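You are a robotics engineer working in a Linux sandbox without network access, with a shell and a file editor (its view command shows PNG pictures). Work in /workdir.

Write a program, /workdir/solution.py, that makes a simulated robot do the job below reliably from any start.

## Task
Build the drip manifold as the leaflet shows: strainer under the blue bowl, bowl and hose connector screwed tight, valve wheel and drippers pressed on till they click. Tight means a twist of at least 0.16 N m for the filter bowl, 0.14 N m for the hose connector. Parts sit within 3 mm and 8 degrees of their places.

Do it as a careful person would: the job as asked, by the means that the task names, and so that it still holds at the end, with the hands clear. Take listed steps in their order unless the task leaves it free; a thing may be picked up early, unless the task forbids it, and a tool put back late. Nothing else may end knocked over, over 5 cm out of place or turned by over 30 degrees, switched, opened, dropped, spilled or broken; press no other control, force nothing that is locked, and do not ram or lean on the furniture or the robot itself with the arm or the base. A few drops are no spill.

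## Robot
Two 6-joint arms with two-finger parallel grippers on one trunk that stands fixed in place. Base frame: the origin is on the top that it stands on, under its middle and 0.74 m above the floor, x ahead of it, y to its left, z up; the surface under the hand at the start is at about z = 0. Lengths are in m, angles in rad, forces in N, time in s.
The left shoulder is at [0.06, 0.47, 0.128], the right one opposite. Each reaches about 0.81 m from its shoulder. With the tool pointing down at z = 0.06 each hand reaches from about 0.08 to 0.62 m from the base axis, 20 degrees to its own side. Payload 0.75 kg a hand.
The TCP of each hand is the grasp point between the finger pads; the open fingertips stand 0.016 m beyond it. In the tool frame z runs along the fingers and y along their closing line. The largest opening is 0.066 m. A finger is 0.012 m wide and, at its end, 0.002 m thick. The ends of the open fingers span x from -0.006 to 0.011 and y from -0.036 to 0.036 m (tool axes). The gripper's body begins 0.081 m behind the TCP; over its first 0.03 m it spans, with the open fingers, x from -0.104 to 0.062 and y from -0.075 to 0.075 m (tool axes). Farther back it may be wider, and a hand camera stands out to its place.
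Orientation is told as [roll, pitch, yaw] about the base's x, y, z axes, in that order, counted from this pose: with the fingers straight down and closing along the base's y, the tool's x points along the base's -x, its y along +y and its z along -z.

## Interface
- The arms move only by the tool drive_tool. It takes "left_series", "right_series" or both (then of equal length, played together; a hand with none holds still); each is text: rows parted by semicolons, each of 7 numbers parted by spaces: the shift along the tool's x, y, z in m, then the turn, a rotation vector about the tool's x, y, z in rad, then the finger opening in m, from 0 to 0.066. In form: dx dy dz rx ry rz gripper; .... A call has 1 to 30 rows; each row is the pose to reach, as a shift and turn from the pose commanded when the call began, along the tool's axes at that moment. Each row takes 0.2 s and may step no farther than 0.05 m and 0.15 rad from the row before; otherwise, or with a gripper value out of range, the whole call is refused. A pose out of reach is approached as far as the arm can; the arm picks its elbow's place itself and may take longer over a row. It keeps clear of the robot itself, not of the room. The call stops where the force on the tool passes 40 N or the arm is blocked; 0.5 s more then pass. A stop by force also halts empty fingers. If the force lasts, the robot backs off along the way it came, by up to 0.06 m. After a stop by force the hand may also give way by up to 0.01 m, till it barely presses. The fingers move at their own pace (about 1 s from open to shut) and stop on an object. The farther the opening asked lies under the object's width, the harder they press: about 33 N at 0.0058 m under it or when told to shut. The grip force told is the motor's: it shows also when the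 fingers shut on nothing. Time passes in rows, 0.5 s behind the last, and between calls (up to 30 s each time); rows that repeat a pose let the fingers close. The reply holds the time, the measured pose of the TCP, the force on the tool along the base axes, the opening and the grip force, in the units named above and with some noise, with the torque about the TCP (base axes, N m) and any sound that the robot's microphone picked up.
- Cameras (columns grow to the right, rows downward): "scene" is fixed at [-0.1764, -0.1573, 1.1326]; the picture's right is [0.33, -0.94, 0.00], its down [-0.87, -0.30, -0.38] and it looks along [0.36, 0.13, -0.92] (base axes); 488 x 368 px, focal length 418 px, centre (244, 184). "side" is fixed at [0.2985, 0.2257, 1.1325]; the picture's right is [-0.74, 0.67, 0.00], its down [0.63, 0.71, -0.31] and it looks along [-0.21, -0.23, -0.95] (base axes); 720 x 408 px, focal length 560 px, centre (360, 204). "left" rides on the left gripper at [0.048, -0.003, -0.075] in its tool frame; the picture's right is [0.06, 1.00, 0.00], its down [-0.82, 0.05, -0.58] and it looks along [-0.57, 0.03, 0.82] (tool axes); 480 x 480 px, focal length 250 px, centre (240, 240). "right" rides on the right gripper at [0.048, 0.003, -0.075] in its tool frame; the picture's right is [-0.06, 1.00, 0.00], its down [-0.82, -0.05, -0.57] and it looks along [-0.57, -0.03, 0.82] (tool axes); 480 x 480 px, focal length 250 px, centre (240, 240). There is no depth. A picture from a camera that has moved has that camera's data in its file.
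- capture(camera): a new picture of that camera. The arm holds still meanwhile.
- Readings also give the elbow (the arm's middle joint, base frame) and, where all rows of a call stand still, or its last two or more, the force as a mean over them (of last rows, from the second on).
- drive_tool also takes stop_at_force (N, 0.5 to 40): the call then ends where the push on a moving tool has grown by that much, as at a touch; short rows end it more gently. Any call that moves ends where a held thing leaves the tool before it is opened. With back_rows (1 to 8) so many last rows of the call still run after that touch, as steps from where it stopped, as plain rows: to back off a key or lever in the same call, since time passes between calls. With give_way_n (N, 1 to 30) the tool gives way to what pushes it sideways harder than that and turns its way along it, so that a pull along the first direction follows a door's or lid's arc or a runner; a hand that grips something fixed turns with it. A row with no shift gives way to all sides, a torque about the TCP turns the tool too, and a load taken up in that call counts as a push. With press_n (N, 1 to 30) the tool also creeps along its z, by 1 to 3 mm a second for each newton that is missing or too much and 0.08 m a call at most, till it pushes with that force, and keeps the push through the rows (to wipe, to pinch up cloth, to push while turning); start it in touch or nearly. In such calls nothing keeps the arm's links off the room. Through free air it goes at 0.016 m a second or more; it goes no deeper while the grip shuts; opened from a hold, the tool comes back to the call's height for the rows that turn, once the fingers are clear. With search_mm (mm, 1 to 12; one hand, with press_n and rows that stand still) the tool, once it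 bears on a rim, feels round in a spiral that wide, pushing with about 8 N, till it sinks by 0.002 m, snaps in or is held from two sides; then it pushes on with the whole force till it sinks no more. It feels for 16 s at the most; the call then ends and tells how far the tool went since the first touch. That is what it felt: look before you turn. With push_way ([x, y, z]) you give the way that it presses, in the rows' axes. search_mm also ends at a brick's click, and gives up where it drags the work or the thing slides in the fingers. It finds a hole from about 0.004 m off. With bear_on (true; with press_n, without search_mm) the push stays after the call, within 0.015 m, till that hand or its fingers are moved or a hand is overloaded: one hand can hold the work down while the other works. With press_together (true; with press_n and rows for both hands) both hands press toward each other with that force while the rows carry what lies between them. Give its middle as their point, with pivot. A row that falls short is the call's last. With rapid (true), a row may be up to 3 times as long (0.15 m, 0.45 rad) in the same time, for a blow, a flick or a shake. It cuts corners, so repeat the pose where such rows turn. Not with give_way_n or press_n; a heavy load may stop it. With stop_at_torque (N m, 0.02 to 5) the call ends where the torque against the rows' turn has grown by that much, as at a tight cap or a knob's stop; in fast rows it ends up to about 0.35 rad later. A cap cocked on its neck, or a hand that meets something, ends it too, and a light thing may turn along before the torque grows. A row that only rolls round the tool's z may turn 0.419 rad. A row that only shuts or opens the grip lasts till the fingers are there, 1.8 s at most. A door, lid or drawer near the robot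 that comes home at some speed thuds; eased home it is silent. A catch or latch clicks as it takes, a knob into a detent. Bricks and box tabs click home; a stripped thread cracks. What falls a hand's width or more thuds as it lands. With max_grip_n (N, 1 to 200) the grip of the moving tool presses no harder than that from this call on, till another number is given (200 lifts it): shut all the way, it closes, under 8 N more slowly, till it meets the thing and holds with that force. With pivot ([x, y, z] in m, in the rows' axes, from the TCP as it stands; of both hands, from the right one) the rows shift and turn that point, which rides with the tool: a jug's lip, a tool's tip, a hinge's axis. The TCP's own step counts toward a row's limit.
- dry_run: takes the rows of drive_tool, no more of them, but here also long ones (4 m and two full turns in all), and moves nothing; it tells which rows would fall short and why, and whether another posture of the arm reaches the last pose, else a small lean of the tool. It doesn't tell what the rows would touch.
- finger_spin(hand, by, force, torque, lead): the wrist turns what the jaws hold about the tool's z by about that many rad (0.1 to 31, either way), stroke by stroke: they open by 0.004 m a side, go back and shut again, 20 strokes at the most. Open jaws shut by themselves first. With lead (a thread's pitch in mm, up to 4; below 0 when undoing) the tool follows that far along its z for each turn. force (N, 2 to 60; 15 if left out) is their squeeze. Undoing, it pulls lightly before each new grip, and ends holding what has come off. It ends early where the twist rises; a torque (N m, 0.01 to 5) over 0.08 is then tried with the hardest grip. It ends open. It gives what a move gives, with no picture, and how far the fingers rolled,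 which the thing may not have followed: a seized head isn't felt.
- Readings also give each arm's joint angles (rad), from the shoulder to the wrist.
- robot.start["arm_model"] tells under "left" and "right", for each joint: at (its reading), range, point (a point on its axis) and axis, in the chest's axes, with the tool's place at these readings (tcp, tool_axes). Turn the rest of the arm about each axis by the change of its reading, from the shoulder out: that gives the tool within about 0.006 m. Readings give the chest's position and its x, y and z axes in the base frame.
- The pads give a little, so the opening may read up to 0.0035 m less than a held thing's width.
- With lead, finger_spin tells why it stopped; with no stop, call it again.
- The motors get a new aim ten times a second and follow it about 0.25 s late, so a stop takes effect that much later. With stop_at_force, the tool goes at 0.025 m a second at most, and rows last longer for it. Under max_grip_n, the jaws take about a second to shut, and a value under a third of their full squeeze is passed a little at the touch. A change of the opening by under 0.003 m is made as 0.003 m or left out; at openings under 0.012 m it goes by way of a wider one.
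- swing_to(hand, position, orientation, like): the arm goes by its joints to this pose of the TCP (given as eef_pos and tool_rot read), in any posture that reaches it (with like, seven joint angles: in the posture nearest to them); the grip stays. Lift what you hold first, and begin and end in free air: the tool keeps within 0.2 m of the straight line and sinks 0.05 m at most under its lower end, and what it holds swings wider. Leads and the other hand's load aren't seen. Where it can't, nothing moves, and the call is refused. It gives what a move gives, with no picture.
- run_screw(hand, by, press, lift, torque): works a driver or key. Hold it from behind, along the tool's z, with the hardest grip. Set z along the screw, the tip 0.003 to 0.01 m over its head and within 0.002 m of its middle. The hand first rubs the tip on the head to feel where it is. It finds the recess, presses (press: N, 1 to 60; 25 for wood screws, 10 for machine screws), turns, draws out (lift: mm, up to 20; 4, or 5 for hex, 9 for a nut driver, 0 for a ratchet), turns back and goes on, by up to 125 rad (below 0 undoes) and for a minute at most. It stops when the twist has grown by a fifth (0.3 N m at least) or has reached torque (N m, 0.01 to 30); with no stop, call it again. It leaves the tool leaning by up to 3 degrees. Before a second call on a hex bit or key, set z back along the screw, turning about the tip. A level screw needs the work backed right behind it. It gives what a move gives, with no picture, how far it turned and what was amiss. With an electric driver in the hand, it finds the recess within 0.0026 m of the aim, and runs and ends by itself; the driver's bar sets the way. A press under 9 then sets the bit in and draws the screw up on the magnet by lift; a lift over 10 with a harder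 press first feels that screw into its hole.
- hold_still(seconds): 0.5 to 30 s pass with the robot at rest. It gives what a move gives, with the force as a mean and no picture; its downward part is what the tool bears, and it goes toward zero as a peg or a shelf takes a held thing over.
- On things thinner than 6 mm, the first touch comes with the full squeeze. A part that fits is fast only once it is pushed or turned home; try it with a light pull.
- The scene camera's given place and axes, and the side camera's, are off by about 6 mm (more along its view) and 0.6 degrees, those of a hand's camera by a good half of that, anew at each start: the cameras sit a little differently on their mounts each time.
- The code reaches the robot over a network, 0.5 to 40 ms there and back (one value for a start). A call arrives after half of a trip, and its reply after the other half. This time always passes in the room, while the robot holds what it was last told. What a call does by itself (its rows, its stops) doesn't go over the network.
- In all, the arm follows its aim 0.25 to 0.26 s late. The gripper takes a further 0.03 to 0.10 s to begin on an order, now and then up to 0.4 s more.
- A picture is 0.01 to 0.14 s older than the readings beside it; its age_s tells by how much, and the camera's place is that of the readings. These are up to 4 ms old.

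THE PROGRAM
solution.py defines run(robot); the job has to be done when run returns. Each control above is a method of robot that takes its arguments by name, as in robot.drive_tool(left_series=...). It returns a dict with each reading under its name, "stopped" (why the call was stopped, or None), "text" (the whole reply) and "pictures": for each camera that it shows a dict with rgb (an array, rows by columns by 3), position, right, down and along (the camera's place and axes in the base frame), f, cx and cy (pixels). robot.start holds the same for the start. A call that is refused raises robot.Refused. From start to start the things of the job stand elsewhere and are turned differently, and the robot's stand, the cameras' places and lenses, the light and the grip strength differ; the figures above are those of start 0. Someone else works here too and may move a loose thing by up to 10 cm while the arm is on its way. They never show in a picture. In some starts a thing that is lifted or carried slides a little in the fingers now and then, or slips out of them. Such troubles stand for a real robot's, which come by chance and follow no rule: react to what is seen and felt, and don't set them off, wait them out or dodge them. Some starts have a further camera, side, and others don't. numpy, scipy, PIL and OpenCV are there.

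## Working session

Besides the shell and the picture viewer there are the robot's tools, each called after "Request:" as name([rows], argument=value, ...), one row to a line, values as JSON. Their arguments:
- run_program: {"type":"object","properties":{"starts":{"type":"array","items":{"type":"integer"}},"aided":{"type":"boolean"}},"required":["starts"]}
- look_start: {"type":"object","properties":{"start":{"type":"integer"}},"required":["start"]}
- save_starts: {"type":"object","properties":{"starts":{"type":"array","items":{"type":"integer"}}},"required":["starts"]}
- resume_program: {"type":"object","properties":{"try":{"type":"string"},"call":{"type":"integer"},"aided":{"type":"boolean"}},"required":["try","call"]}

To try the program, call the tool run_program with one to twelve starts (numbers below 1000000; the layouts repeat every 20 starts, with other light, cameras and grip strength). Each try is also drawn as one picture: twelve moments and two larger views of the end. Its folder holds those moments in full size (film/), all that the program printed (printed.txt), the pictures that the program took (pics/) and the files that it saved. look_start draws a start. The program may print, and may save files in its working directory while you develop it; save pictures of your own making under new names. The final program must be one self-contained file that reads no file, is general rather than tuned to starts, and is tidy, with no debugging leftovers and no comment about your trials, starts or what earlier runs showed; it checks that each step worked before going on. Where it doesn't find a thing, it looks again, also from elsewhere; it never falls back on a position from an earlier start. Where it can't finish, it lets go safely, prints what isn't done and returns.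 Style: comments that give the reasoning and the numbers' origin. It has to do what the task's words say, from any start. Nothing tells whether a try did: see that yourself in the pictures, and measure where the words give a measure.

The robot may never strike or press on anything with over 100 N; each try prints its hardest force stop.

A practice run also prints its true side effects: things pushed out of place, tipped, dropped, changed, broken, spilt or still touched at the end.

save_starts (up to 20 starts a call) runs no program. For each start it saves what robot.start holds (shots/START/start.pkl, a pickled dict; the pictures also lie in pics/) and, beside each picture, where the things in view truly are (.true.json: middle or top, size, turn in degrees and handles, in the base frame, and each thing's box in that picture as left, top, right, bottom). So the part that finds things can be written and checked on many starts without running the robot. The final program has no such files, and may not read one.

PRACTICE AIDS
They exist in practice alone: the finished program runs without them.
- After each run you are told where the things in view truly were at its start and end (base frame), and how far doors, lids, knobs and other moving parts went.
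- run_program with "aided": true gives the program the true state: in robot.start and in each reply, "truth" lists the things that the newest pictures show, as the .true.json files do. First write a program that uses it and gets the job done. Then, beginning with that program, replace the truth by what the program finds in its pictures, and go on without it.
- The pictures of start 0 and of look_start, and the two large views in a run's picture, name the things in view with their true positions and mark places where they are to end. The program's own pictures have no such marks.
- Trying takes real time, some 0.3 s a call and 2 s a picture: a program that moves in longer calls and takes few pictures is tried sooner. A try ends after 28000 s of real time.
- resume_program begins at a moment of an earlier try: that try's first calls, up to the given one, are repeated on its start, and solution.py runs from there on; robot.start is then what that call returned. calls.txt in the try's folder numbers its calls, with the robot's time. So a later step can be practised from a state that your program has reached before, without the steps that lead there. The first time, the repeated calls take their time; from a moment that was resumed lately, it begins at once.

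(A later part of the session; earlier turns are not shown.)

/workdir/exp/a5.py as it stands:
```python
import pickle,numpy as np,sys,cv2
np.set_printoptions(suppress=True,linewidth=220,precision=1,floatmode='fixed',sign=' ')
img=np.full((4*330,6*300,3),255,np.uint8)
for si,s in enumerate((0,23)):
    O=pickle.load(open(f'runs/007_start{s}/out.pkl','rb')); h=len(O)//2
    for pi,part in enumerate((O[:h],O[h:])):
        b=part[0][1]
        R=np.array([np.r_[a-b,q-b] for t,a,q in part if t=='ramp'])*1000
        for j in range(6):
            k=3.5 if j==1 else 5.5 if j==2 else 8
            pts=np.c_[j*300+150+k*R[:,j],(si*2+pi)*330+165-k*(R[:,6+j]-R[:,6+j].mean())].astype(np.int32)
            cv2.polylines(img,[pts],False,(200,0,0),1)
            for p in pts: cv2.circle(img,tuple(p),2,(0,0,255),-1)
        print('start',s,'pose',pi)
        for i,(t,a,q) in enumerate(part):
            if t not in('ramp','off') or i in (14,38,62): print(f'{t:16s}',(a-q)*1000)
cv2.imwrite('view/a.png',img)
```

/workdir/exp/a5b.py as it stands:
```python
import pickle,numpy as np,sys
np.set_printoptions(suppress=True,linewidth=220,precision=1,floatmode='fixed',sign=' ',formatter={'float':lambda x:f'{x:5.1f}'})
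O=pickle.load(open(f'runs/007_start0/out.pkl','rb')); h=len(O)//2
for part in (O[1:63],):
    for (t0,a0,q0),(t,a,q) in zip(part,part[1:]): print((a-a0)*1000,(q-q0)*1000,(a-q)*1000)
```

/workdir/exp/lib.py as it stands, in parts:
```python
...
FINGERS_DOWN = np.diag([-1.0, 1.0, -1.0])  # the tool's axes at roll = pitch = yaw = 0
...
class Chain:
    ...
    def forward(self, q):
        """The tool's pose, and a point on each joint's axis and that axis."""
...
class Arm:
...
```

```bash
cd /workdir && python exp/a5b.py; python exp/a5.py | head -60
```

```text
[  0.0   0.0   0.0   0.0   0.0   0.0] [  0.0   0.0   0.0   0.0   0.0   0.0] [  2.4 -11.7  -6.6  -0.1   0.2   2.2]
[  0.8   3.0   1.8   1.2   1.2   1.2] [  2.8   0.3  -0.7  -5.1   1.4   2.5] [  0.4  -9.1  -4.1   6.2   0.0   0.9]
[  0.8   3.0   1.8   1.2   1.2   1.2] [  0.0  -0.6   0.6   0.3   1.9   8.0] [  1.2  -5.5  -2.9   7.0  -0.7  -5.8]
[  0.8   3.0   1.8   1.2   1.2   1.2] [  0.1   1.2  -0.5   3.7   0.9  -0.4] [  1.9  -3.7  -0.6   4.5  -0.4  -4.2]
[  0.8   3.0   1.8   1.2   1.2   1.2] [  0.2   0.7   0.2  -0.1   0.5   0.1] [  2.6  -1.3   1.0   5.8   0.3  -3.1]
[  0.8   3.0   1.8   1.2   1.2   1.2] [  2.8   4.2   1.0   1.1  -0.6   3.3] [  0.6  -2.5   1.8   5.9   2.1  -5.2]
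[  0.8   3.0   1.8   1.2   1.2   1.2] [  0.6   3.5   2.3  -0.5   0.9   0.3] [  0.8  -3.0   1.2   7.6   2.4  -4.3]
[  0.8   3.0   1.8   1.2   1.2   1.2] [  0.4   3.1   1.8   3.6   1.2  -0.2] [  1.2  -3.1   1.3   5.2   2.3  -2.9]
[  0.8   3.0   1.8   1.2   1.2   1.2] [ -0.5   3.5   1.7   0.2   1.4  -0.3] [  2.5  -3.6   1.3   6.2   2.1  -1.5]
[  0.8   3.0   1.8   1.2   1.2   1.2] [  0.4   2.7   1.6   0.3   0.0   0.2] [  3.0  -3.4   1.5   7.1   3.3  -0.4]
[  0.8   3.0   1.8   1.2   1.2   1.2] [ -0.4   9.4   0.0   2.8   5.5   0.5] [  4.2  -9.7   3.3   5.5  -0.9   0.3]
[  0.8   3.0   1.8   1.2   1.2   1.2] [  0.1   0.0   3.6  -0.3  -0.0   0.1] [  5.0  -6.8   1.5   7.0   0.3   1.4]
[  0.8   3.0   1.8   1.2   1.2   1.2] [ -0.1  -0.5   1.3   2.7   0.8  -0.3] [  5.8  -3.3   2.0   5.5   0.8   2.9]
[ -0.8  -3.0  -1.8  -1.2  -1.2  -1.2] [  0.1   0.2  -0.0   0.1   0.8   0.0] [  4.9  -6.4   0.2   4.2  -1.2   1.7]
[ -0.8  -3.0  -1.8  -1.2  -1.2  -1.2] [  0.1  -0.4   0.2  -0.1   1.8   0.1] [  4.0  -9.1  -1.8   3.1  -4.2   0.4]
[ -0.8  -3.0  -1.8  -1.2  -1.2  -1.2] [  0.0   0.0   0.0   0.0   0.0   0.0] [  3.2 -12.1  -3.6   1.9  -5.4  -0.8]
[ -0.8  -3.0  -1.8  -1.2  -1.2  -1.2] [  0.6   0.7  -0.3  -4.8   0.0   0.4] [  1.8 -15.7  -5.1   5.5  -6.6  -2.4]
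[ -0.8  -3.0  -1.8  -1.2  -1.2  -1.2] [ -0.2   0.1  -0.1  -0.1  -0.1  -0.1] [  1.2 -18.8  -6.8   4.4  -7.8  -3.5]
[ -0.8  -3.0  -1.8  -1.2  -1.2  -1.2] [  0.0   0.0   0.0   0.0   0.0   0.0] [  0.4 -21.8  -8.6   3.2  -9.0  -4.7]
[ -0.8  -3.0  -1.8  -1.2  -1.2  -1.2] [ -0.8  -0.2  -0.0   0.1  -3.3   0.1] [  0.4 -24.7 -10.4   2.0  -6.8  -5.9]
[ -0.8  -3.0  -1.8  -1.2  -1.2  -1.2] [ -3.2   0.3  -0.6  -0.0  -0.2  -2.6] [  2.8 -28.0 -11.6   0.8  -7.9  -4.6]
[ -0.8  -3.0  -1.8  -1.2  -1.2  -1.2] [  0.7  -2.9   0.0  -4.7   0.4   0.9] [  1.3 -28.2 -13.4   4.3  -9.4  -6.6]
[ -0.8  -3.0  -1.8  -1.2  -1.2  -1.2] [ -0.4  -5.8  -0.0  -0.5  -4.4   0.3] [  0.8 -25.4 -15.2   3.6  -6.2  -8.2]
[ -0.8  -3.0  -1.8  -1.2  -1.2  -1.2] [  0.3   0.0  -5.1  -0.5   0.6   0.2] [ -0.2 -28.4 -11.9   2.9  -8.0  -9.6]
[ -0.8  -3.0  -1.8  -1.2  -1.2  -1.2] [ -0.5  -7.1  -1.3   0.6  -3.3  -9.8] [ -0.6 -24.3 -12.4   1.1  -5.9  -0.9]
[ -0.8  -3.0  -1.8  -1.2  -1.2  -1.2] [ -3.2  -0.1  -1.2  -0.1  -0.2  -3.1] [  1.8 -27.2 -13.0  -0.0  -6.9   0.9]
[ -0.8  -3.0  -1.8  -1.2  -1.2  -1.2] [  0.9  -2.2  -1.9  -4.3   0.0  -0.1] [  0.1 -28.0 -12.9   3.1  -8.1  -0.2]
[ -0.8  -3.0  -1.8  -1.2  -1.2  -1.2] [ -0.9  -6.6  -0.5  -0.1  -3.7  -0.4] [  0.2 -24.4 -14.2   2.0  -5.6  -1.0]
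[ -0.8  -3.0  -1.8  -1.2  -1.2  -1.2] [  0.2  -0.2  -4.6  -0.4   0.4   0.2] [ -0.8 -27.2 -11.4   1.2  -7.3  -2.3]
[ -0.8  -3.0  -1.8  -1.2  -1.2  -1.2] [  0.5  -7.2   0.2  -4.2  -0.4  -0.2] [ -2.1 -23.0 -13.3   4.2  -8.1  -3.3]
[ -0.8  -3.0  -1.8  -1.2  -1.2  -1.2] [ -0.3  -0.5  -3.6  -0.6   0.7   0.4] [ -2.6 -25.5 -11.5   3.6  -9.9  -4.9]
[ -0.8  -3.0  -1.8  -1.2  -1.2  -1.2] [ -1.0  -3.9  -0.6  -4.6  -2.1  -1.4] [ -2.5 -24.6 -12.8   7.0  -9.0  -4.7]
[ -0.8  -3.0  -1.8  -1.2  -1.2  -1.2] [ -0.4  -0.5  -1.3   0.0  -0.5  -0.2] [ -2.9 -27.1 -13.3   5.8  -9.7  -5.7]
[ -0.8  -3.0  -1.8  -1.2  -1.2  -1.2] [ -6.0  -8.0  -1.7   3.2  -4.1  -7.3] [  2.3 -22.1 -13.4   1.4  -6.9   0.4]
[ -0.8  -3.0  -1.8  -1.2  -1.2  -1.2] [ -0.1  -1.1   0.1   0.1  -0.5  -0.0] [  1.6 -24.0 -15.3   0.0  -7.6  -0.7]
[ -0.8  -3.0  -1.8  -1.2  -1.2  -1.2] [  0.6  -2.9  -1.3  -4.6   0.5   1.9] [  0.2 -24.1 -15.9   3.5  -9.3  -3.8]
[ -0.8  -3.0  -1.8  -1.2  -1.2  -1.2] [ -0.2  -5.4  -2.6  -0.1  -1.2  -0.0] [ -0.4 -21.7 -15.1   2.3  -9.3  -5.0]
[  0.8   3.0   1.8   1.2   1.2   1.2] [ -0.9   0.2  -0.3   0.2  -2.7   0.0] [  1.3 -18.9 -13.0   3.4  -5.4  -3.8]
[  0.8   3.0   1.8   1.2   1.2   1.2] [ -0.1  -0.5   0.3   0.1  -0.6  -0.0] [  2.2 -15.4 -11.5   4.4  -3.6  -2.5]
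[  0.8   3.0   1.8   1.2   1.2   1.2] [ -0.7   0.2  -0.4   5.0   0.5  -1.5] [  3.7 -12.6  -9.3   0.6  -2.8   0.1]
[  0.8   3.0   1.8   1.2   1.2   1.2] [ -0.0   0.1  -0.2  -0.2   1.9  -0.0] [  4.5  -9.7  -7.3   2.0  -3.5   1.3]
[  0.8   3.0   1.8   1.2   1.2   1.2] [  0.0   0.0   0.0   0.0   0.0   0.0] [  5.3  -6.7  -5.5   3.2  -2.3   2.5]
[  0.8   3.0   1.8   1.2   1.2   1.2] [  3.0   0.9  -0.2  -0.0   3.0   3.0] [  3.1  -4.6  -3.5   4.4  -4.1   0.7]
[  0.8   3.0   1.8   1.2   1.2   1.2] [  0.5  -0.0   0.0   0.3   0.0   0.2] [  3.4  -1.6  -1.7   5.3  -2.9   1.7]
[  0.8   3.0   1.8   1.2   1.2   1.2] [ -0.0   4.2   0.3   4.7  -1.0  -0.1] [  4.2  -2.8  -0.3   1.9  -0.7   3.0]
[  0.8   3.0   1.8   1.2   1.2   1.2] [  1.1   5.2   0.5  -0.1   3.8   0.5] [  4.0  -5.0   1.1   3.1  -3.3   3.7]
[  0.8   3.0   1.8   1.2   1.2   1.2] [  0.5   0.1   0.3   0.3   0.8   0.2] [  4.3  -2.1   2.6   4.0  -2.9   4.7]
[  0.8   3.0   1.8   1.2   1.2   1.2] [ -0.1   1.3   3.6   3.8  -1.2   4.5] [  5.2  -0.4   0.8   1.4  -0.5   1.4]
[  0.8   3.0   1.8   1.2   1.2   1.2] [  0.9   6.3  -0.1  -0.4   0.9   0.5] [  5.1  -3.7   2.7   3.1  -0.2   2.2]
[  0.8   3.0   1.8   1.2   1.2   1.2] [  3.2   2.4   1.3  -0.1   0.5   1.6] [  2.8  -3.1   3.3   4.4   0.5   1.8]
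[  0.8   3.0   1.8   1.2   1.2   1.2] [ -0.1   2.7   3.5   0.2   0.4  -0.1] [  3.7  -2.8   1.6   5.4   1.2   3.1]
[  0.8   3.0   1.8   1.2   1.2   1.2] [  3.2   4.3   0.8   0.8   0.6  10.5] [  1.3  -4.1   2.6   5.8   1.9  -6.2]
[  0.8   3.0   1.8   1.2   1.2   1.2] [  2.8   0.6   3.4  -0.6   0.3   3.5] [ -0.8  -1.7   1.0   7.6   2.7  -8.5]
[  0.8   3.0   1.8   1.2   1.2   1.2] [  0.3   6.9   0.4   2.9   6.4  -0.2] [ -0.2  -5.6   2.4   5.9  -2.5  -7.1]
[  0.8   3.0   1.8   1.2   1.2   1.2] [ -0.0   0.3   1.5   0.5  -0.0  -0.6] [  0.6  -3.0   2.7   6.6  -1.2  -5.4]
[  0.8   3.0   1.8   1.2   1.2   1.2] [ -0.2   4.5   3.2   1.4  -0.3   0.2] [  1.6  -4.5   1.3   6.4   0.3  -4.4]
[  0.8   3.0   1.8   1.2   1.2   1.2] [ -0.5   4.9  -0.4   2.8   3.9   0.5] [  2.9  -6.4   3.4   4.8  -2.4  -3.7]
[  0.8   3.0   1.8   1.2   1.2   1.2] [  0.4   2.3  -0.3   2.2   1.1  -0.5] [  3.3  -5.7   5.5   3.8  -2.3  -1.9]
[  0.8   3.0   1.8   1.2   1.2   1.2] [ -0.4   5.7   2.2   0.6  -0.4  -0.8] [  4.5  -8.4   5.1   4.4  -0.8   0.0]
[  0.8   3.0   1.8   1.2   1.2   1.2] [ -0.1   1.2   1.6   0.5   2.9  -0.1] [  5.4  -6.6   5.3   5.1  -2.4   1.3]
[  0.8   3.0   1.8   1.2   1.2   1.2] [  2.7   0.3   4.1   1.3   0.4   2.7] [  3.6  -3.9   3.0   5.0  -1.6  -0.2]
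start 0 pose 0
rest             [  2.4 -11.7  -6.6  -0.1   0.2   2.2]
rest             [  2.4 -11.7  -6.6  -0.1   0.2   2.2]
ramp             [ 5.8 -3.3  2.0  5.5  0.8  2.9]
ramp             [ -0.4 -21.7 -15.1   2.3  -9.3  -5.0]
ramp             [ 3.6 -3.9  3.0  5.0 -1.6 -0.2]
sweep2           [  4.4 -27.4  -7.7  -1.7 -11.2  -0.5]
sweep2           [ 6.4 -9.0  9.9  6.6 -3.4  2.1]
sweep6           [  3.2 -29.1 -11.2   0.4 -10.4   1.7]
sweep6           [ 2.4 -4.3  5.3  7.8  0.1 -5.6]
sweep15          [  0.9 -30.0 -10.8   3.4 -11.2  -6.9]
sweep15          [ 5.5 -3.5  3.4  6.0  3.1  6.7]
dither1.2_8_1    [  2.5 -20.9  -3.6   3.2  -7.3   0.9]
dither1.2_8_1    [  2.9 -18.7  -3.5   3.2  -5.4  -1.4]
dither1.2_8_1    [  4.0 -16.8  -1.1   2.8  -3.5   0.7]
dither1.2_8_1    [  0.3 -15.3  -5.6   3.1  -6.0  -4.2]
dither1.2_16_1   [  4.4 -19.8  -1.5   1.1  -5.3   2.1]
dither1.2_16_1   [  3.9 -15.2  -4.2   3.1  -2.8   1.1]
dither1.2_16_1   [  4.2 -19.0  -0.9   1.1  -5.5   0.4]
dither1.2_16_1   [  2.3 -18.3  -4.2   3.0  -4.1  -0.2]
dither1.0_8_2    [  1.0 -17.4  -3.7   6.2  -3.0  -4.2]
dither1.0_8_2    [  1.7 -18.6   0.7   2.1  -2.9   0.6]
dither1.0_8_2    [  1.6 -16.4  -3.2   5.4  -4.0  -1.3]
dither1.0_8_2    [  1.5 -17.4  -1.3   6.6  -3.6  -0.5]
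start 0 pose 1
rest             [  0.2 -11.4  -6.0   2.0  -0.1  -0.1]
rest             [  0.2 -11.4  -6.0   2.0  -0.1  -0.1]
ramp             [ 3.9  1.3 -1.4  5.7  5.7  1.8]
ramp             [  0.5 -34.1  -7.3   1.5  -3.7  -2.4]
ramp             [ 2.6 -2.0  3.9  2.6  5.5  6.9]
sweep2           [ -2.5 -35.7  -9.1   5.2  -6.6  -3.7]
sweep2           [  6.9   0.1   2.6   2.4   7.4  12.1]
sweep6           [ -1.5 -37.8 -10.3   1.6  -3.9  -2.4]
sweep6           [ 4.0 -4.0  4.7  5.9  5.9  6.8]
sweep15          [  0.2 -36.9 -12.2   1.5  -2.2  -2.5]
sweep15          [ 3.5 -1.4  2.2  4.2  5.9  1.2]
dither1.2_8_1    [  3.9 -24.5  -7.0   0.7   0.8   5.4]
dither1.2_8_1    [  1.0 -22.7  -5.8   1.4   1.7   2.4]
dither1.2_8_1    [  2.7 -26.3  -3.5   0.4   1.7   4.3]
dither1.2_8_1    [  3.3 -14.5  -8.1   4.0   2.9   4.3]
dither1.2_16_1   [  2.1 -13.0  -4.7   3.9   1.7   3.7]
dither1.2_16_1   [  2.6 -15.2  -6.9   2.2   0.2   4.1]
dither1.2_16_1   [  2.6 -13.9  -4.6   2.2  -1.3   4.1]
dither1.2_16_1   [  2.9 -15.0  -6.2   4.3   4.1   4.1]
dither1.0_8_2    [  2.2 -19.1  -2.2   4.0   5.0   3.7]
dither1.0_8_2    [  2.7 -18.8  -5.3   1.3   2.2   2.2]
dither1.0_8_2    [  2.0 -20.7  -1.4   4.0   2.2   3.7]
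dither1.0_8_2    [  0.9 -19.5  -4.5   2.0   3.3  -0.7]
start 23 pose 0
rest             [  1.3 -11.4  -6.3  -0.1  -0.1   1.7]
rest             [  1.3 -11.4  -6.3  -0.1  -0.1   1.7]
ramp             [ 2.7  0.6 -3.2  4.8 -2.2  0.9]
ramp             [ -0.5 -23.9 -13.7   6.4 -11.7  -5.5]
ramp             [ 2.9 -3.7  2.0  4.9 -1.6 -0.5]
sweep2           [ -1.0 -26.9 -15.3   1.0  -5.9  -4.1]
sweep2           [ 0.9 -0.5 -1.6  7.1  2.5 -6.2]
sweep6           [ -1.7 -30.7 -10.4   2.6 -11.2  -8.6]
sweep6           [ 7.2 -3.7  1.5  6.1  0.4 -1.5]
sweep15          [ -0.8 -30.4 -12.1   2.1  -9.9  -9.1]
sweep15          [ 3.2 -6.0  3.9  9.0 -3.2 -1.3]
```

```bash
cd /workdir && cat src/[0-9]*.py exp/dbg.py > exp/lib.py; cat runs/006_start0/printed.txt | cut -c1-330; python exp/jl.py 006_start0 left | cut -c1-220
```

```text
look s1 True 569 0.85 bias [ 0.01  0.   -0.03] 
look s2 True 590 0.82 bias [-0.04  0.1   0.02] 
settle hover [np.float64(3.43), np.float64(2.72), np.float64(1.56)] fr [ 3.21 22.1  16.64  9.42  6.75  3.9 ]
look hover True 431 0.83 bias [-0.03 -0.06  0.1 ] part (69, np.float64(0.7582417582417582)) [139.71 138.86   9.01]
settle low [np.float64(2.66), np.float64(0.91)] fr [ 5.43 22.1  16.65  9.21  7.28  9.46]
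look low True 240 0.81 bias [ 0.05 -0.11  0.  ] part (83, np.float64(0.8383838383838383)) [139.59 138.79   9.05]
settle grip [np.float64(0.6), np.float64(2.08), np.float64(0.5), np.float64(0.97), np.float64(0.94), np.float64(2.31)] fr [ 4.95 25.02 14.6   7.29  3.6   5.05]
look grip True 151 0.8 bias [ 0.02 -0.05  0.06] part (102, np.float64(0.8292682926829268)) [139.6  138.86   9.11]
before t=21.3 p [140.08 137.26  31.53] z [ 0.14 -0.48] F [-0.8, 2.8, 1.5] M [0.04, 0.04, -0.01] w 0.066 0.0 None
gripped t=22.6 p [140.09 137.25  31.54] z [ 0.27 -0.43] F [-1.8, 3.1, 3.0] M [0.14, 0.09, 0.01] w 0.033 32.8 None
left joints allow a turn about the tool's z of: [2.618, -3.316]
foot [ 1.74 -0.71 22.41] axis [-0.41  0.3 ]
look gripped True 90 0.75 bias [-0.03 -0.04  0.01] held (68, np.float64(0.8)) foot [ 1.94 -0.47 22.07] axis [-0.39  0.36] foot at [139.82 139.14   9.41]
[([0.141, 0.138, 0.03], 0, 86.0, [0.009, 0.051])]
lift t=24.0 p [140.18 139.09  59.93] z [0.26 0.14] F [0.0, 1.0, -4.2] M [-0.12, -0.01, 0.02] w 0.033 33.2 None
look lift True 162 0.77 bias [-0.06 -0.04 -0.03] held (82, np.float64(1.0)) foot [ 2.06 -0.22 21.92] axis [-0.35  0.01] foot at [140.19 141.25  37.97]
[([0.141, 0.139, 0.058], 1, 86.0, [0.037, 0.079])]
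settle over [np.float64(1.46)] fr [ 4.95 25.36 14.6   7.29  3.6   5.05]
look over20 True 410 0.74 bias [-0.07 -0.05  0.03] held (73, np.float64(0.8795180722891566)) foot [ 2.37 -0.18 21.58] axis [-0.85  0.02] foot at [181.87 -17.25 100.16]
[([0.182, -0.019, 0.121], 0, 82.0, [0.1, 0.142])]
settle over8 [np.float64(2.3), np.float64(6.87), np.float64(0.83), np.float64(0.51), np.float64(3.47), np.float64(0.79)] fr [ 6.01 28.25  9.48  6.28  4.29  8.98]
look over8 True 391 0.72 bias [ 0.    0.04 -0.04] held (81, np.float64(0.9642857142857143)) foot [ 2.46 -0.12 21.33] axis [-0.42 -0.14] foot at [181.78 -18.54  85.87]
settle over3 [np.float64(2.86), np.float64(2.55), np.float64(1.7), np.float64(1.08), np.float64(4.29), np.float64(3.23)] fr [ 5.05 41.37 10.5   4.07  4.59  9.52]
look over3 True 395 0.73 bias [-0.07  0.05 -0.05] held (78, np.float64(0.9512195121951219)) foot [ 2.44 -0.09 21.33] axis [-0.33 -0.19] foot at [181.12 -19.79  84.46]
[([0.181, -0.021, 0.105], 0, 82.0, [0.084, 0.126])]
h=0.0 t=41.6 p [181.13 -21.2   98.66] z [-0.09  0.1 ] F [-1.0, 0.6, 3.6] M [0.03, -0.02, 0.0] w 0.033 33.3 None
   foot [-0.2  -0.14 10.34] left joints allow a turn about the tool's z of: [2.618, -3.316]
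h=-0.002 t=42.5 p [181.53 -20.8   98.45] z [ 0.   -0.04] F [1.9, -8.1, 4.8] M [0.19, 0.1, 0.0] w 0.033 33.1 None
   foot [ 0.23  0.2  10.13] left joints allow a turn about the tool's z of: [2.618, -3.316]
h=-0.004 t=43.5 p [181.43 -20.7   98.15] z [-0.05  0.04] F [0.9, -0.7, 8.7] M [0.24, 0.14, -0.03] w 0.033 33.5 None
   foot [0.12 0.33 9.83] left joints allow a turn about the tool's z of: [2.618, -3.316]
h=-0.006 t=44.4 p [181.13 -20.02  95.38] z [-0.05  0.38] F [-0.7, 5.0, 7.7] M [-0.09, -0.14, 0.02] w 0.033 33.1 None
   foot [-0.18  1.14  7.07] left joints allow a turn about the tool's z of: [2.618, -3.316]
h=-0.008 t=45.4 p [181.23 -20.02  95.38] z [-0.05  0.38] F [-0.3, 3.6, 8.9] M [0.19, 0.04, -0.01] w 0.033 32.3 None
   foot [-0.09  1.14  7.07] left joints allow a turn about the tool's z of: [2.618, -3.316]
look down True 370 0.69 bias [0.03 0.04 0.02] held (70, np.float64(0.9210526315789473)) foot [ 2.33 -0.1  21.68] axis [-0.18 -0.28] foot at [181.52 -17.72  73.79]
[([0.182, -0.019, 0.095], 0, 83.0, [0.074, 0.116])]
spin t=52.2 p [179.49 -18.99  87.08] z [-0.27  0.82] F [-0.1, 0.8, 0.8] M [0.06, 0.04, 0.01] w 0.0517 0.0 None
clock: 52.2
left_eef_pos: [0.1765, -0.0226, 0.0856]
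left_tool_rot: [0.009, -0.021, 3.063]
left_wrist_force: [-0.1, 0.8, 0.8]
left_mean force: [-0.13, 1.23, 2.47]
left_moment: [0.06, 0.04, 0.01]
left_width: 0.0517
left_gripper_force: 0.0
left_joint angles: [1.33, 0.571, 0.0, 1.211, 0.023, 1.358, -1.895]
left_elbow: [0.1111, 0.2642, 0.348]
right_eef_pos: [0.3955, -0.4702, 0.2034]
right_tool_rot: [-0.003, 0.011, 0.004]
right_wrist_force: [0.9, 0.3, 1.9]
right_mean force: [0.66, -0.05, 0.99]
right_moment: [0.02, 0.1, 0.02]
right_width: 0.066
right_gripper_force: 0.2
right_joint angles: [0.002, -0.068, 0.0, 1.733, -0.003, 1.489, -0.002]
right_elbow: [0.099, -0.4699, 0.4311]
chest position: [-0.0, -0.0001, 0.128]
chest axes: [[1.0, 0.0, 0.0], [0.0, 1.0, 0.0], [0.0, 0.0, 1.0]]
fingers rolled: 1.501
strokes: 2
look spun True 110 0.58 bias [-0.34 -0.02 -0.05] 
[([0.182, -0.019, 0.094], 0, 1.0, [0.073, 0.115])]
spin t=82.6 p [178.96 -17.58  85.81] z [-0.32  1.56] F [0.2, 0.6, 0.2] M [-0.18, -0.01, 0.09] w 0.0332 12.6 the arm has no room for the strokes
fingers rolled: 1.274 | strokes: 4 | stopped: the arm has no room for the strokes [ 1.33  0.58  1.21  0.01  1.36 -2.6 ]
look spun True 215 0.8 bias [ 0.1   0.01 -0.21] 
[([0.182, -0.019, 0.094], 0, -72.0, [0.073, 0.115])]
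spin t=155.8 p [178.4  -19.43  55.54] z [-0.25  2.34] F [-1.0, 6.0, -1.4] M [-0.13, 0.03, 0.0] w 0.066 0.1 None
fingers rolled: 4.992 | strokes: 5 [ 1.34  0.62  1.24  0.01  1.31 -2.94]
look spun True 206 0.8 bias [ 0.22 -0.17  0.  ] 
[([0.181, -0.019, 0.093], 0, 17.0, [0.072, 0.114])]
spin t=205.5 p [188.79 -22.69  65.35] z [1.12 1.97] F [0.0, -1.1, 0.7] M [0.03, 0.07, -0.01] w 0.0656 0.1 the twist at the wrist rose to the torque asked for
fingers rolled: 0.314 | strokes: 2 | stopped: the twist at the wrist rose to the torque asked for [ 1.32  0.62  1.2  -0.01  1.34 -0.27]
look spun False 98 0.21 bias [0. 0. 0.] 
[([0.189, -0.024, 0.092], 0, -8.0, [0.071, 0.113])]
  1 21 daim [1146.3  228.1  251.7   -1.2 -493.6 -158.5] dq [1141.3  224.6  255.8    4.8 -487.1 -156.4] e [  5.0  -7.9 -10.6  -6.0  -6.5  -2.1] dp [ 0.9 -3.3  5.5]
      capture drift [ 0.2 -0.0  0.1 -1.1 -1.1 -0.9]
  3  8 daim [  96.7  430.0 -441.9   30.4    1.5 -118.5] dq [  98.0  429.0 -437.0   26.0   -7.0 -119.0] e [  3.6  -6.9 -15.6  -1.6   2.0  -1.5] dp [-0.4 -2.9  7.9]
      capture drift [ 0.1  0.0  0.2  0.9 -1.1 -1.2]
  5 10 daim [ -10.5 -348.5  705.4  -14.2 -376.7 -153.4] dq [  -7.0 -321.0  684.0   -9.0 -370.0 -155.0] e [  0.1 -34.4   5.8  -6.9  -4.7   0.1] dp [ 1.1 -0.1 10.3]
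  6  2 daim [10.6 -8.6  5.0 13.4 14.0 10.3] dq [  9.0 -12.0   7.0   7.0  10.0  11.0] e [  1.8 -30.9   3.8  -0.4  -0.6  -0.6] dp [-0.8 -0.2  9.6]
  7  2 daim [ -9.0  22.8 -17.8   0.2 -14.1 -17.3] dq [ -7.0   0.0  -3.0   5.0  -8.0 -20.0] e [ -0.2  -8.1 -11.0  -5.3  -6.7   2.2] dp [ 2.5 -5.1  6.3]
      capture drift [ 0.3 -0.1  0.4 -1.3 -0.6 -0.3]
  9  4 daim [   5.2   59.5   77.8  -18.8 -115.4   17.0] dq [   0.0   56.0   63.0  -10.0 -117.0    4.0] e [  5.0  -4.6   3.8 -14.1  -5.2  15.1] dp [ 0.2  0.5  0.5]
 10  2 daim [  4.7   3.2   1.7   8.7   8.5  11.4] dq [  7.0   1.0   2.0   0.0   1.0  23.0] e [ 2.7 -2.3  3.5 -5.4  2.3  3.6] dp [-0.6  1.6  0.1]
      capture drift [ 0.5 -0.1  0.3 -0.3 -0.2 -0.4]
 12  3 daim [  -9.4   57.5   39.7    3.6 -103.4  -23.2] dq [ -2.0  61.0  38.0  -2.0 -96.0 -13.0] e [-4.7 -5.9  5.1  0.1 -5.0 -6.7] dp [ 1.5  0.9  0.7]
 13  2 daim [ -1.6 -23.6   2.9   6.0  -2.8  -2.4] dq [ -5.0   0.0   3.0   7.0  -3.0 -10.0] e [ -1.3 -29.5   5.0  -0.9  -4.8   0.9] dp [ 1.3 -2.2  9.3]
 14  2 daim [  9.4  -2.8 -18.0 -13.5   9.7  18.8] dq [ 5.0  0.0 -5.0 -5.0  7.0  7.0] e [  3.1 -32.3  -8.0  -9.3  -2.2  12.7] dp [ 1.7 -6.6 13.3]
 15  2 daim [-5.4 -7.0 15.6  9.8 -9.9  3.0] dq [  0.0  -5.0   5.0   2.0 -12.0  10.0] e [ -2.4 -34.2   2.5  -1.5  -0.1   5.7] dp [ 1.2 -2.1 11.4]
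 16  2 daim [ -0.1  23.6 -13.1  -8.2   9.6 -15.7] dq [ -2.0  -2.0   0.0   1.0   8.0 -14.0] e [ -0.4  -8.6 -10.6 -10.7   1.5   4.0] dp [ 2.8 -4.1  5.7]
 17  2 daim [ 4.8  3.2 -3.6 -0.7 -5.0 12.8] dq [ 0.0  0.0 -3.0 -1.0 -5.0  9.0] e [  4.3  -5.4 -11.2 -10.3   1.5   7.8] dp [ 1.3 -4.1  5.0]
      capture drift [ 0.1  0.2  0.4  0.0 -1.9 -2.0]
 19  1 daim [-0.0 -0.0  0.0 -0.0  0.0 -0.0] dq [ 2.0  2.0  0.0 -2.0  0.0  2.0] e [  2.3  -7.4 -11.2  -8.3   1.5   5.8] dp [ 1.3 -4.1  5.0]
      capture drift [ 0.1  0.2  0.3 -0.6 -0.7 -1.9]
 21  3 daim [  0.6 -81.1 -41.3   0.5 103.5  -2.2] dq [  0.0 -56.0 -40.0  -4.0 103.0   5.0] e [  2.9 -32.5 -12.4  -3.8   2.0  -1.4] dp [ 1.1 -6.2 14.7]
      capture drift [ 0.1 -0.2 -0.0 -0.7 -1.8 -1.4]
 23  5 daim [   0.1  -91.0 -108.6    7.1  199.4   -1.3] dq [   2.0  -92.0 -103.0    2.0  196.0   -5.0] e [  1.1 -31.5 -18.0   1.3   5.4   2.3] dp [ 0.3 -4.2 15.8]
 24 11 daim [ -16.4  567.1 -805.8    5.4  260.9  -80.7] dq [ -12.0  537.0 -801.0    9.0  258.0  -72.0] e [ -3.3  -1.3 -22.8  -2.3   8.4  -6.3] dp [ 2.2 -3.2  8.2]
      capture drift [ 0.1 -0.2  0.4 -1.4 -1.2 -0.7]
 26  2 daim [  7.3  13.5  36.3 -11.4 -35.4  -8.2] dq [  0.0  25.0   3.0  -7.0 -16.0 -12.0] e [  4.0 -12.9  10.5  -6.7 -11.1  -2.6] dp [-1.2 -0.3  3.4]
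 27  2 daim [  2.6 -31.9  18.4   7.6 -15.0   9.1] dq [  1.0   0.0  26.0   2.0 -24.0  -2.0] e [  5.6 -44.8   2.8  -1.2  -2.1   8.5] dp [-2.0 -1.2 21.9]
 28  2 daim [  0.1  -9.5 -27.6   0.3  17.4   6.7] dq [ 2.0 -7.0 -7.0  0.0 10.0  7.0] e [  3.7 -47.3 -17.7  -0.8   5.3   8.2] dp [-1.3 -4.1 28.9]
 29  2 daim [ -0.0  -2.2  20.5   0.0 -11.4  -7.9] dq [ 0.0 -4.0  4.0  1.0 -5.0  0.0] e [  3.7 -45.6  -1.3  -1.8  -1.1   0.3] dp [-1.8 -1.2 23.5]
 30  2 daim [ -5.5  -0.0 -18.9   0.1   8.4  -0.8] dq [ -3.0   0.0 -14.0   0.0  10.0  -1.0] e [  1.1 -45.6  -6.2  -1.7  -2.7   0.5] dp [ 1.0 -2.6 25.5]
 31  2 daim [  6.5  26.8  21.5  -7.9 -13.5   8.9] dq [  1.0   0.0  14.0   0.0 -13.0   0.0] e [  6.6 -18.8   1.3  -9.7  -3.2   9.4] dp [-1.1 -1.0  9.4]
      capture drift [ 0.2  0.1  0.2  0.0 -0.5 -0.3]
 33  2 daim [ 1.1  5.4  5.7 -1.8 -6.9  2.7] dq [ 4.0  0.0  5.0 -8.0 -9.0  3.0] e [  3.7 -13.5   2.0  -3.5  -1.1   9.1] dp [-1.2 -0.6  6.6]
 34  2 daim [ -8.0  10.9   0.3  12.4   6.0 -11.0] dq [-4.0  7.0  4.0 10.0  5.0 -2.0] e [-0.3 -9.6 -1.8 -1.1 -0.2  0.1] dp [ 1.1 -0.6  5.8]
 35  2 daim [  0.2 -30.3 -11.2  -7.8  -6.9  -1.0] dq [ 2.0  0.0  0.0 -3.0 -9.0  0.0] e [ -2.1 -39.9 -13.0  -5.8   2.0  -0.9] dp [ 2.5 -3.2 24.4]
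 36  2 daim [ 0.0 -8.6 -1.1  3.7  5.7  0.0] dq [ 0.0  0.0 -4.0  0.0  7.0  0.0] e [ -2.1 -48.5 -10.1  -2.2   0.6  -0.9] dp [ 2.1 -3.0 28.4]
 37  2 daim [-0.5 -9.5 10.4 -0.0 -7.0 -0.6] dq [ -2.0 -10.0   0.0   1.0   0.0  -1.0] e [ -0.5 -48.0   0.3  -3.2  -6.4  -0.5] dp [ 1.3 -1.6 24.8]
 38  2 daim [ 5.7 41.7  2.9 -3.6 -2.2  9.0] dq [ 2.0  0.0  5.0  0.0 -8.0  0.0] e [ 3.2 -6.3 -1.8 -6.8 -0.5  8.5] dp [-0.3 -0.5  3.9]
      capture drift [-0.2 -0.0  0.0  0.6 -1.7 -0.1]
 40  2 daim [-5.3 16.7  3.8 -1.7 -1.7  1.8] dq [-2.0 12.0  4.0  0.0 -4.0  3.0] e [-0.1 -1.6 -1.9 -8.5  1.8  7.3] dp [ 2.1  0.4  1.4]
 41  2 daim [  0.2 -31.6   5.1   0.2  -5.8  -8.5] dq [ 0.0 -2.0  5.0 -1.0 -3.0  2.0] e [  0.1 -31.2  -1.8  -7.3  -1.0  -3.1] dp [ 1.7 -0.6 16.2]
 42  2 daim [ 3.8 34.3  4.4  0.1 -6.4 -0.1] dq [ 0.0  0.0  0.0  1.0  0.0 -5.0] e [ 3.9  3.2  2.5 -8.2 -7.4  1.8] dp [-0.2 -0.5 -2.3]
 43  2 daim [ 0.7  3.4  2.8 -0.8 -4.7  7.6] dq [ 0.0  4.0  4.0 -1.0 -2.0  0.0] e [  4.6   2.6   1.3  -7.9 -10.2   9.4] dp [-0.1 -1.4 -2.0]
 44  2 daim [-0.0  1.3  4.3  4.0 -5.8  0.0] dq [ 0.0  0.0  0.0  0.0  0.0  7.0] e [  4.6   3.8   5.6  -3.9 -15.9   2.4] dp [-0.9 -1.6 -3.9]
      capture drift [ 0.2 -0.0  0.2 -1.3 -1.5 -0.9]
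      capture drift [   -2.1     1.0    -8.3   -24.8   -16.5 -1497.3]
      capture drift [   -1.5     2.5    -9.2   -29.1   -16.8 -2198.8]
      capture drift [   -2.3     0.5   -39.3   -30.2    -0.5 -2548.4]
      capture drift [  7.6  -2.6 -29.5  28.6 -21.6 126.2]
```

```bash
cd /workdir && cat > exp/a5c.py <<'E'
import sys; sys.path.insert(0,'/workdir/exp')
from lib import *
np.set_printoptions(suppress=True,linewidth=220,formatter={'float':lambda x:f'{x:7.2f}'})
st=pickle.load(open('/workdir/shots/0/start.pkl','rb'))
class R: pass
r=R(); r.start=st; a=Arm(r,'right')
O=pickle.load(open(f'runs/007_start0/out.pkl','rb')); h=len(O)//2
def rpy(T): return Rotation.from_matrix(T[:3,:3]@FINGERS_DOWN.T).as_euler('xyz')
for t,aim,q in O[h+1:h+63]:
    A=a.chain.forward(aim)[0]; Q=a.chain.forward(q)[0]
    print(A[:3,3]*1000,rpy(A)*1000,'|',Q[:3,3]*1000,rpy(Q)*1000,'|',(q-O[h+1][2])*1000)
E
python exp/a5c.py
```

```text
[ 180.62  -59.52  153.42] [   2.10   -7.24 1295.01] | [ 180.72  -60.89  146.77] [   0.30   10.28 1295.10] | [   0.00    0.00    0.00    0.00    0.00    0.00]
[ 180.62  -59.52  153.42] [   2.10   -7.24 1295.01] | [ 180.72  -60.89  146.77] [   0.30   10.28 1295.10] | [   0.00    0.00    0.00    0.00    0.00    0.00]
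[ 179.89  -59.95  151.61] [   3.35   -1.25 1294.40] | [ 180.64  -60.64  146.78] [   0.39    8.67 1295.23] | [   0.27   -0.36    0.50    0.12   -1.75    0.12]
[ 179.16  -60.39  149.80] [   4.58    4.74 1293.79] | [ 180.50  -60.87  146.77] [   2.10   10.36 1294.77] | [  -0.34   -0.08    0.12    1.83    0.07   -0.33]
[ 178.43  -60.84  147.99] [   5.79   10.74 1293.19] | [ 180.02  -61.06  146.79] [   3.23   11.91 1294.88] | [   0.08   -0.12    0.12    2.97    1.66   -0.22]
[ 177.70  -61.29  146.19] [   6.99   16.74 1292.59] | [ 180.29  -61.07  146.08] [   3.05   13.63 1294.64] | [  -0.43    1.72   -0.12    2.76    1.78   -0.46]
[ 176.96  -61.76  144.40] [   8.17   22.75 1291.99] | [ 179.07  -61.39  143.86] [   6.79   20.45 1294.72] | [   0.37    5.54    1.92    6.50    2.79   -0.38]
[ 176.22  -62.23  142.62] [   9.34   28.75 1291.40] | [ 178.59  -61.74  143.19] [   7.08   22.78 1295.05] | [   1.09    6.01    3.55    6.77    3.02   -0.05]
[ 175.48  -62.71  140.84] [  10.49   34.76 1290.80] | [ 178.20  -63.12  138.40] [   7.18   39.91 1295.08] | [   1.09   15.93    5.70    6.69    8.07   -0.02]
[ 174.75  -63.20  139.07] [  11.62   40.78 1290.21] | [ 177.99  -63.60  138.21] [   7.26   43.59 1295.16] | [   1.24   16.81    5.13    6.74   11.44    0.06]
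[ 174.00  -63.70  137.30] [  12.74   46.79 1289.62] | [ 176.79  -63.61  137.38] [   6.90   45.06 1287.98] | [   3.90   17.22    7.44    6.82   10.13    9.88]
[ 173.26  -64.21  135.54] [  13.84   52.81 1289.04] | [ 175.81  -63.68  136.36] [   6.90   48.60 1288.04] | [   6.04   19.19    8.12    6.92   11.01   11.94]
[ 172.52  -64.72  133.79] [  14.93   58.83 1288.45] | [ 175.01  -64.02  134.12] [   9.98   55.68 1287.34] | [   6.15   23.71    9.35   10.10   12.32   12.24]
[ 171.77  -65.24  132.04] [  16.00   64.86 1287.87] | [ 174.63  -65.26  132.12] [  10.51   59.18 1286.66] | [   5.92   23.27   16.98   10.68    8.62   12.55]
[ 172.52  -64.72  133.79] [  14.93   58.83 1288.45] | [ 174.26  -66.00  130.51] [  10.50   67.11 1287.37] | [   6.31   27.13   17.11   10.67   12.58   12.26]
[ 173.26  -64.21  135.54] [  13.84   52.81 1289.04] | [ 174.17  -66.00  130.51] [  10.57   67.16 1287.46] | [   6.48   27.09   17.17   10.74   12.60   12.34]
[ 174.00  -63.70  137.30] [  12.74   46.79 1289.62] | [ 174.25  -65.92  130.83] [  10.52   67.39 1287.41] | [   6.35   27.31   15.76   10.69   14.01   12.29]
[ 174.75  -63.20  139.07] [  11.62   40.78 1290.21] | [ 174.73  -65.54  130.77] [   8.91   64.81 1288.00] | [   6.31   27.29   15.88    9.01   11.35   11.90]
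[ 175.48  -62.71  140.84] [  10.49   34.76 1290.80] | [ 174.73  -65.54  130.77] [   8.91   64.81 1288.00] | [   6.31   27.29   15.88    9.01   11.35   11.90]
[ 176.22  -62.23  142.62] [   9.34   28.75 1291.40] | [ 175.41  -63.84  131.21] [   9.01   56.70 1294.87] | [   6.02   27.57   13.60    8.68    5.30    4.76]
[ 176.96  -61.76  144.40] [   8.17   22.75 1291.99] | [ 176.92  -63.83  132.08] [   3.81   55.68 1294.85] | [   5.06   27.61   10.52    3.36    7.28    4.75]
[ 177.70  -61.29  146.19] [   6.99   16.74 1292.59] | [ 177.44  -63.67  132.32] [   3.38   54.63 1295.49] | [   4.25   27.74    9.47    2.85    7.17    3.39]
[ 178.43  -60.84  147.99] [   5.79   10.74 1293.19] | [ 178.11  -62.22  133.71] [   2.77   49.12 1295.39] | [   3.96   28.20    3.82    2.26    6.85    3.29]
[ 179.16  -60.39  149.80] [   4.58    4.74 1293.79] | [ 178.70  -61.96  134.54] [   2.76   46.67 1294.81] | [   2.78   27.35    2.18    2.24    6.88    2.71]
[ 179.89  -59.95  151.61] [   3.35   -1.25 1294.40] | [ 179.53  -60.51  134.35] [   0.38   38.22 1295.09] | [   2.95   27.20    2.78   -0.11   -2.03    2.99]
[ 180.62  -59.52  153.42] [   2.10   -7.24 1295.01] | [ 180.08  -60.10  135.15] [   0.22   36.25 1295.17] | [   2.08   27.14    0.10   -0.29   -1.26    2.07]
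[ 181.35  -59.09  155.25] [   0.84  -13.23 1295.62] | [ 180.81  -60.09  138.32] [  -1.79   28.17 1294.98] | [   1.35   20.19   -0.59   -2.28   -1.73    1.88]
[ 182.08  -58.68  157.07] [  -0.44  -19.21 1296.24] | [ 181.43  -59.58  139.43] [  -1.88   25.08 1293.48] | [   0.34   19.54   -3.48   -2.32   -1.28    2.38]
[ 182.80  -58.27  158.91] [  -1.74  -25.19 1296.86] | [ 182.69  -59.29  141.10] [  -2.91   18.74 1293.50] | [  -1.82   16.29   -4.49   -3.36   -3.38    0.39]
[ 183.52  -57.88  160.75] [  -3.05  -31.17 1297.49] | [ 182.84  -59.11  142.00] [  -2.61   17.35 1293.28] | [  -2.18   15.48   -6.35   -3.04   -2.08    0.18]
[ 184.25  -57.49  162.60] [  -4.38  -37.15 1298.11] | [ 183.84  -59.13  143.88] [  -3.72   11.38 1301.54] | [  -3.89   11.11   -6.40   -4.22   -3.69   -9.56]
[ 184.96  -57.11  164.45] [  -5.73  -43.12 1298.75] | [ 184.23  -58.96  144.69] [  -4.83    9.35 1301.51] | [  -4.14   10.15   -7.73   -5.31   -3.45   -9.59]
[ 185.68  -56.74  166.31] [  -7.09  -49.08 1299.38] | [ 185.00  -58.62  145.51] [  -6.86    6.64 1300.90] | [  -4.73    9.59   -9.73   -7.31   -3.65   -9.20]
[ 186.40  -56.38  168.17] [  -8.48  -55.05 1300.02] | [ 186.91  -58.73  148.83] [  -6.89   -2.90 1299.69] | [  -9.13    2.66  -10.87   -7.13   -5.14  -12.42]
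[ 187.11  -56.02  170.04] [  -9.87  -61.01 1300.67] | [ 187.32  -57.55  151.27] [  -7.89  -12.73 1299.89] | [  -8.90   -1.19  -13.47   -7.90   -8.53  -12.22]
[ 187.82  -55.68  171.92] [ -11.29  -66.96 1301.32] | [ 187.72  -57.61  151.76] [  -9.99  -14.03 1300.59] | [  -8.88   -2.18  -13.67   -9.99   -8.70  -12.51]
[ 188.53  -55.35  173.80] [ -12.72  -72.92 1301.97] | [ 188.70  -56.53  156.52] [ -13.38  -32.13 1300.38] | [  -8.96  -12.59  -14.40  -13.00  -15.73  -11.71]
[ 189.24  -55.02  175.69] [ -14.17  -78.87 1302.63] | [ 189.38  -56.26  158.59] [ -14.33  -33.80 1299.98] | [  -9.88  -13.31  -20.32  -13.89  -10.79  -12.13]
[ 188.53  -55.35  173.80] [ -12.72  -72.92 1301.97] | [ 189.47  -56.27  158.68] [ -14.40  -33.98 1299.91] | [ -10.05  -13.41  -20.47  -13.95  -10.72  -12.21]
[ 187.82  -55.68  171.92] [ -11.29  -66.96 1301.32] | [ 189.74  -55.49  158.79] [ -13.64  -37.86 1299.61] | [ -10.51  -13.28  -20.94  -13.07  -14.24  -12.50]
[ 187.11  -56.02  170.04] [  -9.87  -61.01 1300.67] | [ 189.46  -56.34  158.68] [ -13.57  -33.84 1299.62] | [ -10.44  -13.56  -20.27  -13.10  -10.61  -12.49]
[ 186.40  -56.38  168.17] [  -8.48  -55.05 1300.02] | [ 189.34  -56.33  158.59] [ -12.67  -33.67 1299.46] | [ -10.60  -13.46  -20.13  -12.20  -10.67  -12.65]
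[ 185.68  -56.74  166.31] [  -7.09  -49.08 1299.38] | [ 188.96  -56.78  158.52] [ -12.45  -30.40 1299.67] | [ -10.11  -13.04  -20.54  -12.06   -7.40  -12.44]
[ 184.96  -57.11  164.45] [  -5.73  -43.12 1298.75] | [ 188.67  -56.68  158.52] [ -11.39  -30.45 1299.68] | [  -9.89  -13.03  -20.56  -10.98   -7.40  -12.43]
[ 184.25  -57.49  162.60] [  -4.38  -37.15 1298.11] | [ 187.39  -57.32  158.50] [  -9.30  -26.42 1300.23] | [  -8.39  -13.60  -19.78   -8.99   -3.53  -11.88]
[ 183.52  -57.88  160.75] [  -3.05  -31.17 1297.49] | [ 186.80  -58.66  157.01] [  -8.26  -20.99 1300.12] | [  -8.42  -14.03  -14.20   -8.06   -3.22  -11.98]
[ 182.80  -58.27  158.91] [  -1.74  -25.19 1296.86] | [ 185.99  -58.35  156.52] [  -5.16  -20.91 1300.13] | [  -7.85  -13.47  -13.39   -4.92   -4.44  -11.97]
[ 182.08  -58.68  157.07] [  -0.44  -19.21 1296.24] | [ 185.21  -58.91  155.64] [  -5.04  -17.67 1300.80] | [  -6.49  -13.36  -10.60   -4.90   -4.09  -11.30]
[ 181.35  -59.09  155.25] [   0.84  -13.23 1295.62] | [ 184.42  -58.82  154.79] [  -5.00  -14.76 1302.23] | [  -4.64  -11.45  -10.54   -4.94   -3.16  -10.88]
[ 180.62  -59.52  153.42] [   2.10   -7.24 1295.01] | [ 182.62  -58.40  152.28] [   0.09   -7.33 1297.28] | [  -2.63   -5.34  -10.93    0.02   -1.34   -4.82]
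[ 179.89  -59.95  151.61] [   3.35   -1.25 1294.40] | [ 181.99  -58.55  151.99] [   0.02   -5.30 1298.47] | [  -1.28   -4.90  -10.60   -0.08   -0.08   -4.63]
[ 179.16  -60.39  149.80] [   4.58    4.74 1293.79] | [ 181.48  -60.20  149.50] [  -0.16    1.61 1298.59] | [  -1.09   -4.58   -2.64   -0.38   -1.45   -4.51]
[ 178.43  -60.84  147.99] [   5.79   10.74 1293.19] | [ 181.13  -60.30  146.61] [   0.28   10.07 1298.35] | [  -0.52    2.21   -2.68   -0.06    0.26   -3.75]
[ 177.70  -61.29  146.19] [   6.99   16.74 1292.59] | [ 180.21  -60.33  146.30] [   0.11   10.93 1291.90] | [   1.57    2.03   -1.34   -0.14   -0.03    4.80]
[ 176.96  -61.76  144.40] [   8.17   22.75 1291.99] | [ 179.31  -60.24  144.62] [   5.15   16.29 1290.31] | [   1.30    6.14   -1.57    4.97    1.47    5.21]
[ 176.22  -62.23  142.62] [   9.34   28.75 1291.40] | [ 178.81  -61.69  141.77] [   5.00   30.59 1291.50] | [   1.59   12.48   -0.95    4.71    8.81    4.40]
[ 175.48  -62.71  140.84] [  10.49   34.76 1290.80] | [ 178.31  -61.93  141.08] [   5.12   32.43 1291.94] | [   2.50   12.95    0.76    4.84    8.47    4.84]
[ 174.75  -63.20  139.07] [  11.62   40.78 1290.21] | [ 177.05  -62.13  139.14] [   9.41   38.54 1291.42] | [   3.19   16.59    2.15    9.20    9.57    5.32]
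[ 174.00  -63.70  137.30] [  12.74   46.79 1289.62] | [ 176.83  -63.10  137.61] [  10.20   43.57 1291.11] | [   2.69   17.72    5.85    9.97    9.77    5.00]
[ 173.26  -64.21  135.54] [  13.84   52.81 1289.04] | [ 175.92  -63.99  135.75] [  10.17   48.67 1292.35] | [   4.18   18.83   10.76    9.93    8.86    5.25]
[ 172.52  -64.72  133.79] [  14.93   58.83 1288.45] | [ 174.85  -63.53  134.07] [  10.25   52.24 1293.16] | [   6.83   22.91   10.57   10.10    8.51    7.07]
[ 171.77  -65.24  132.04] [  16.00   64.86 1287.87] | [ 173.89  -63.60  132.20] [  13.92   57.37 1292.54] | [   7.22   26.64   11.67   13.87    8.83    7.44]
```

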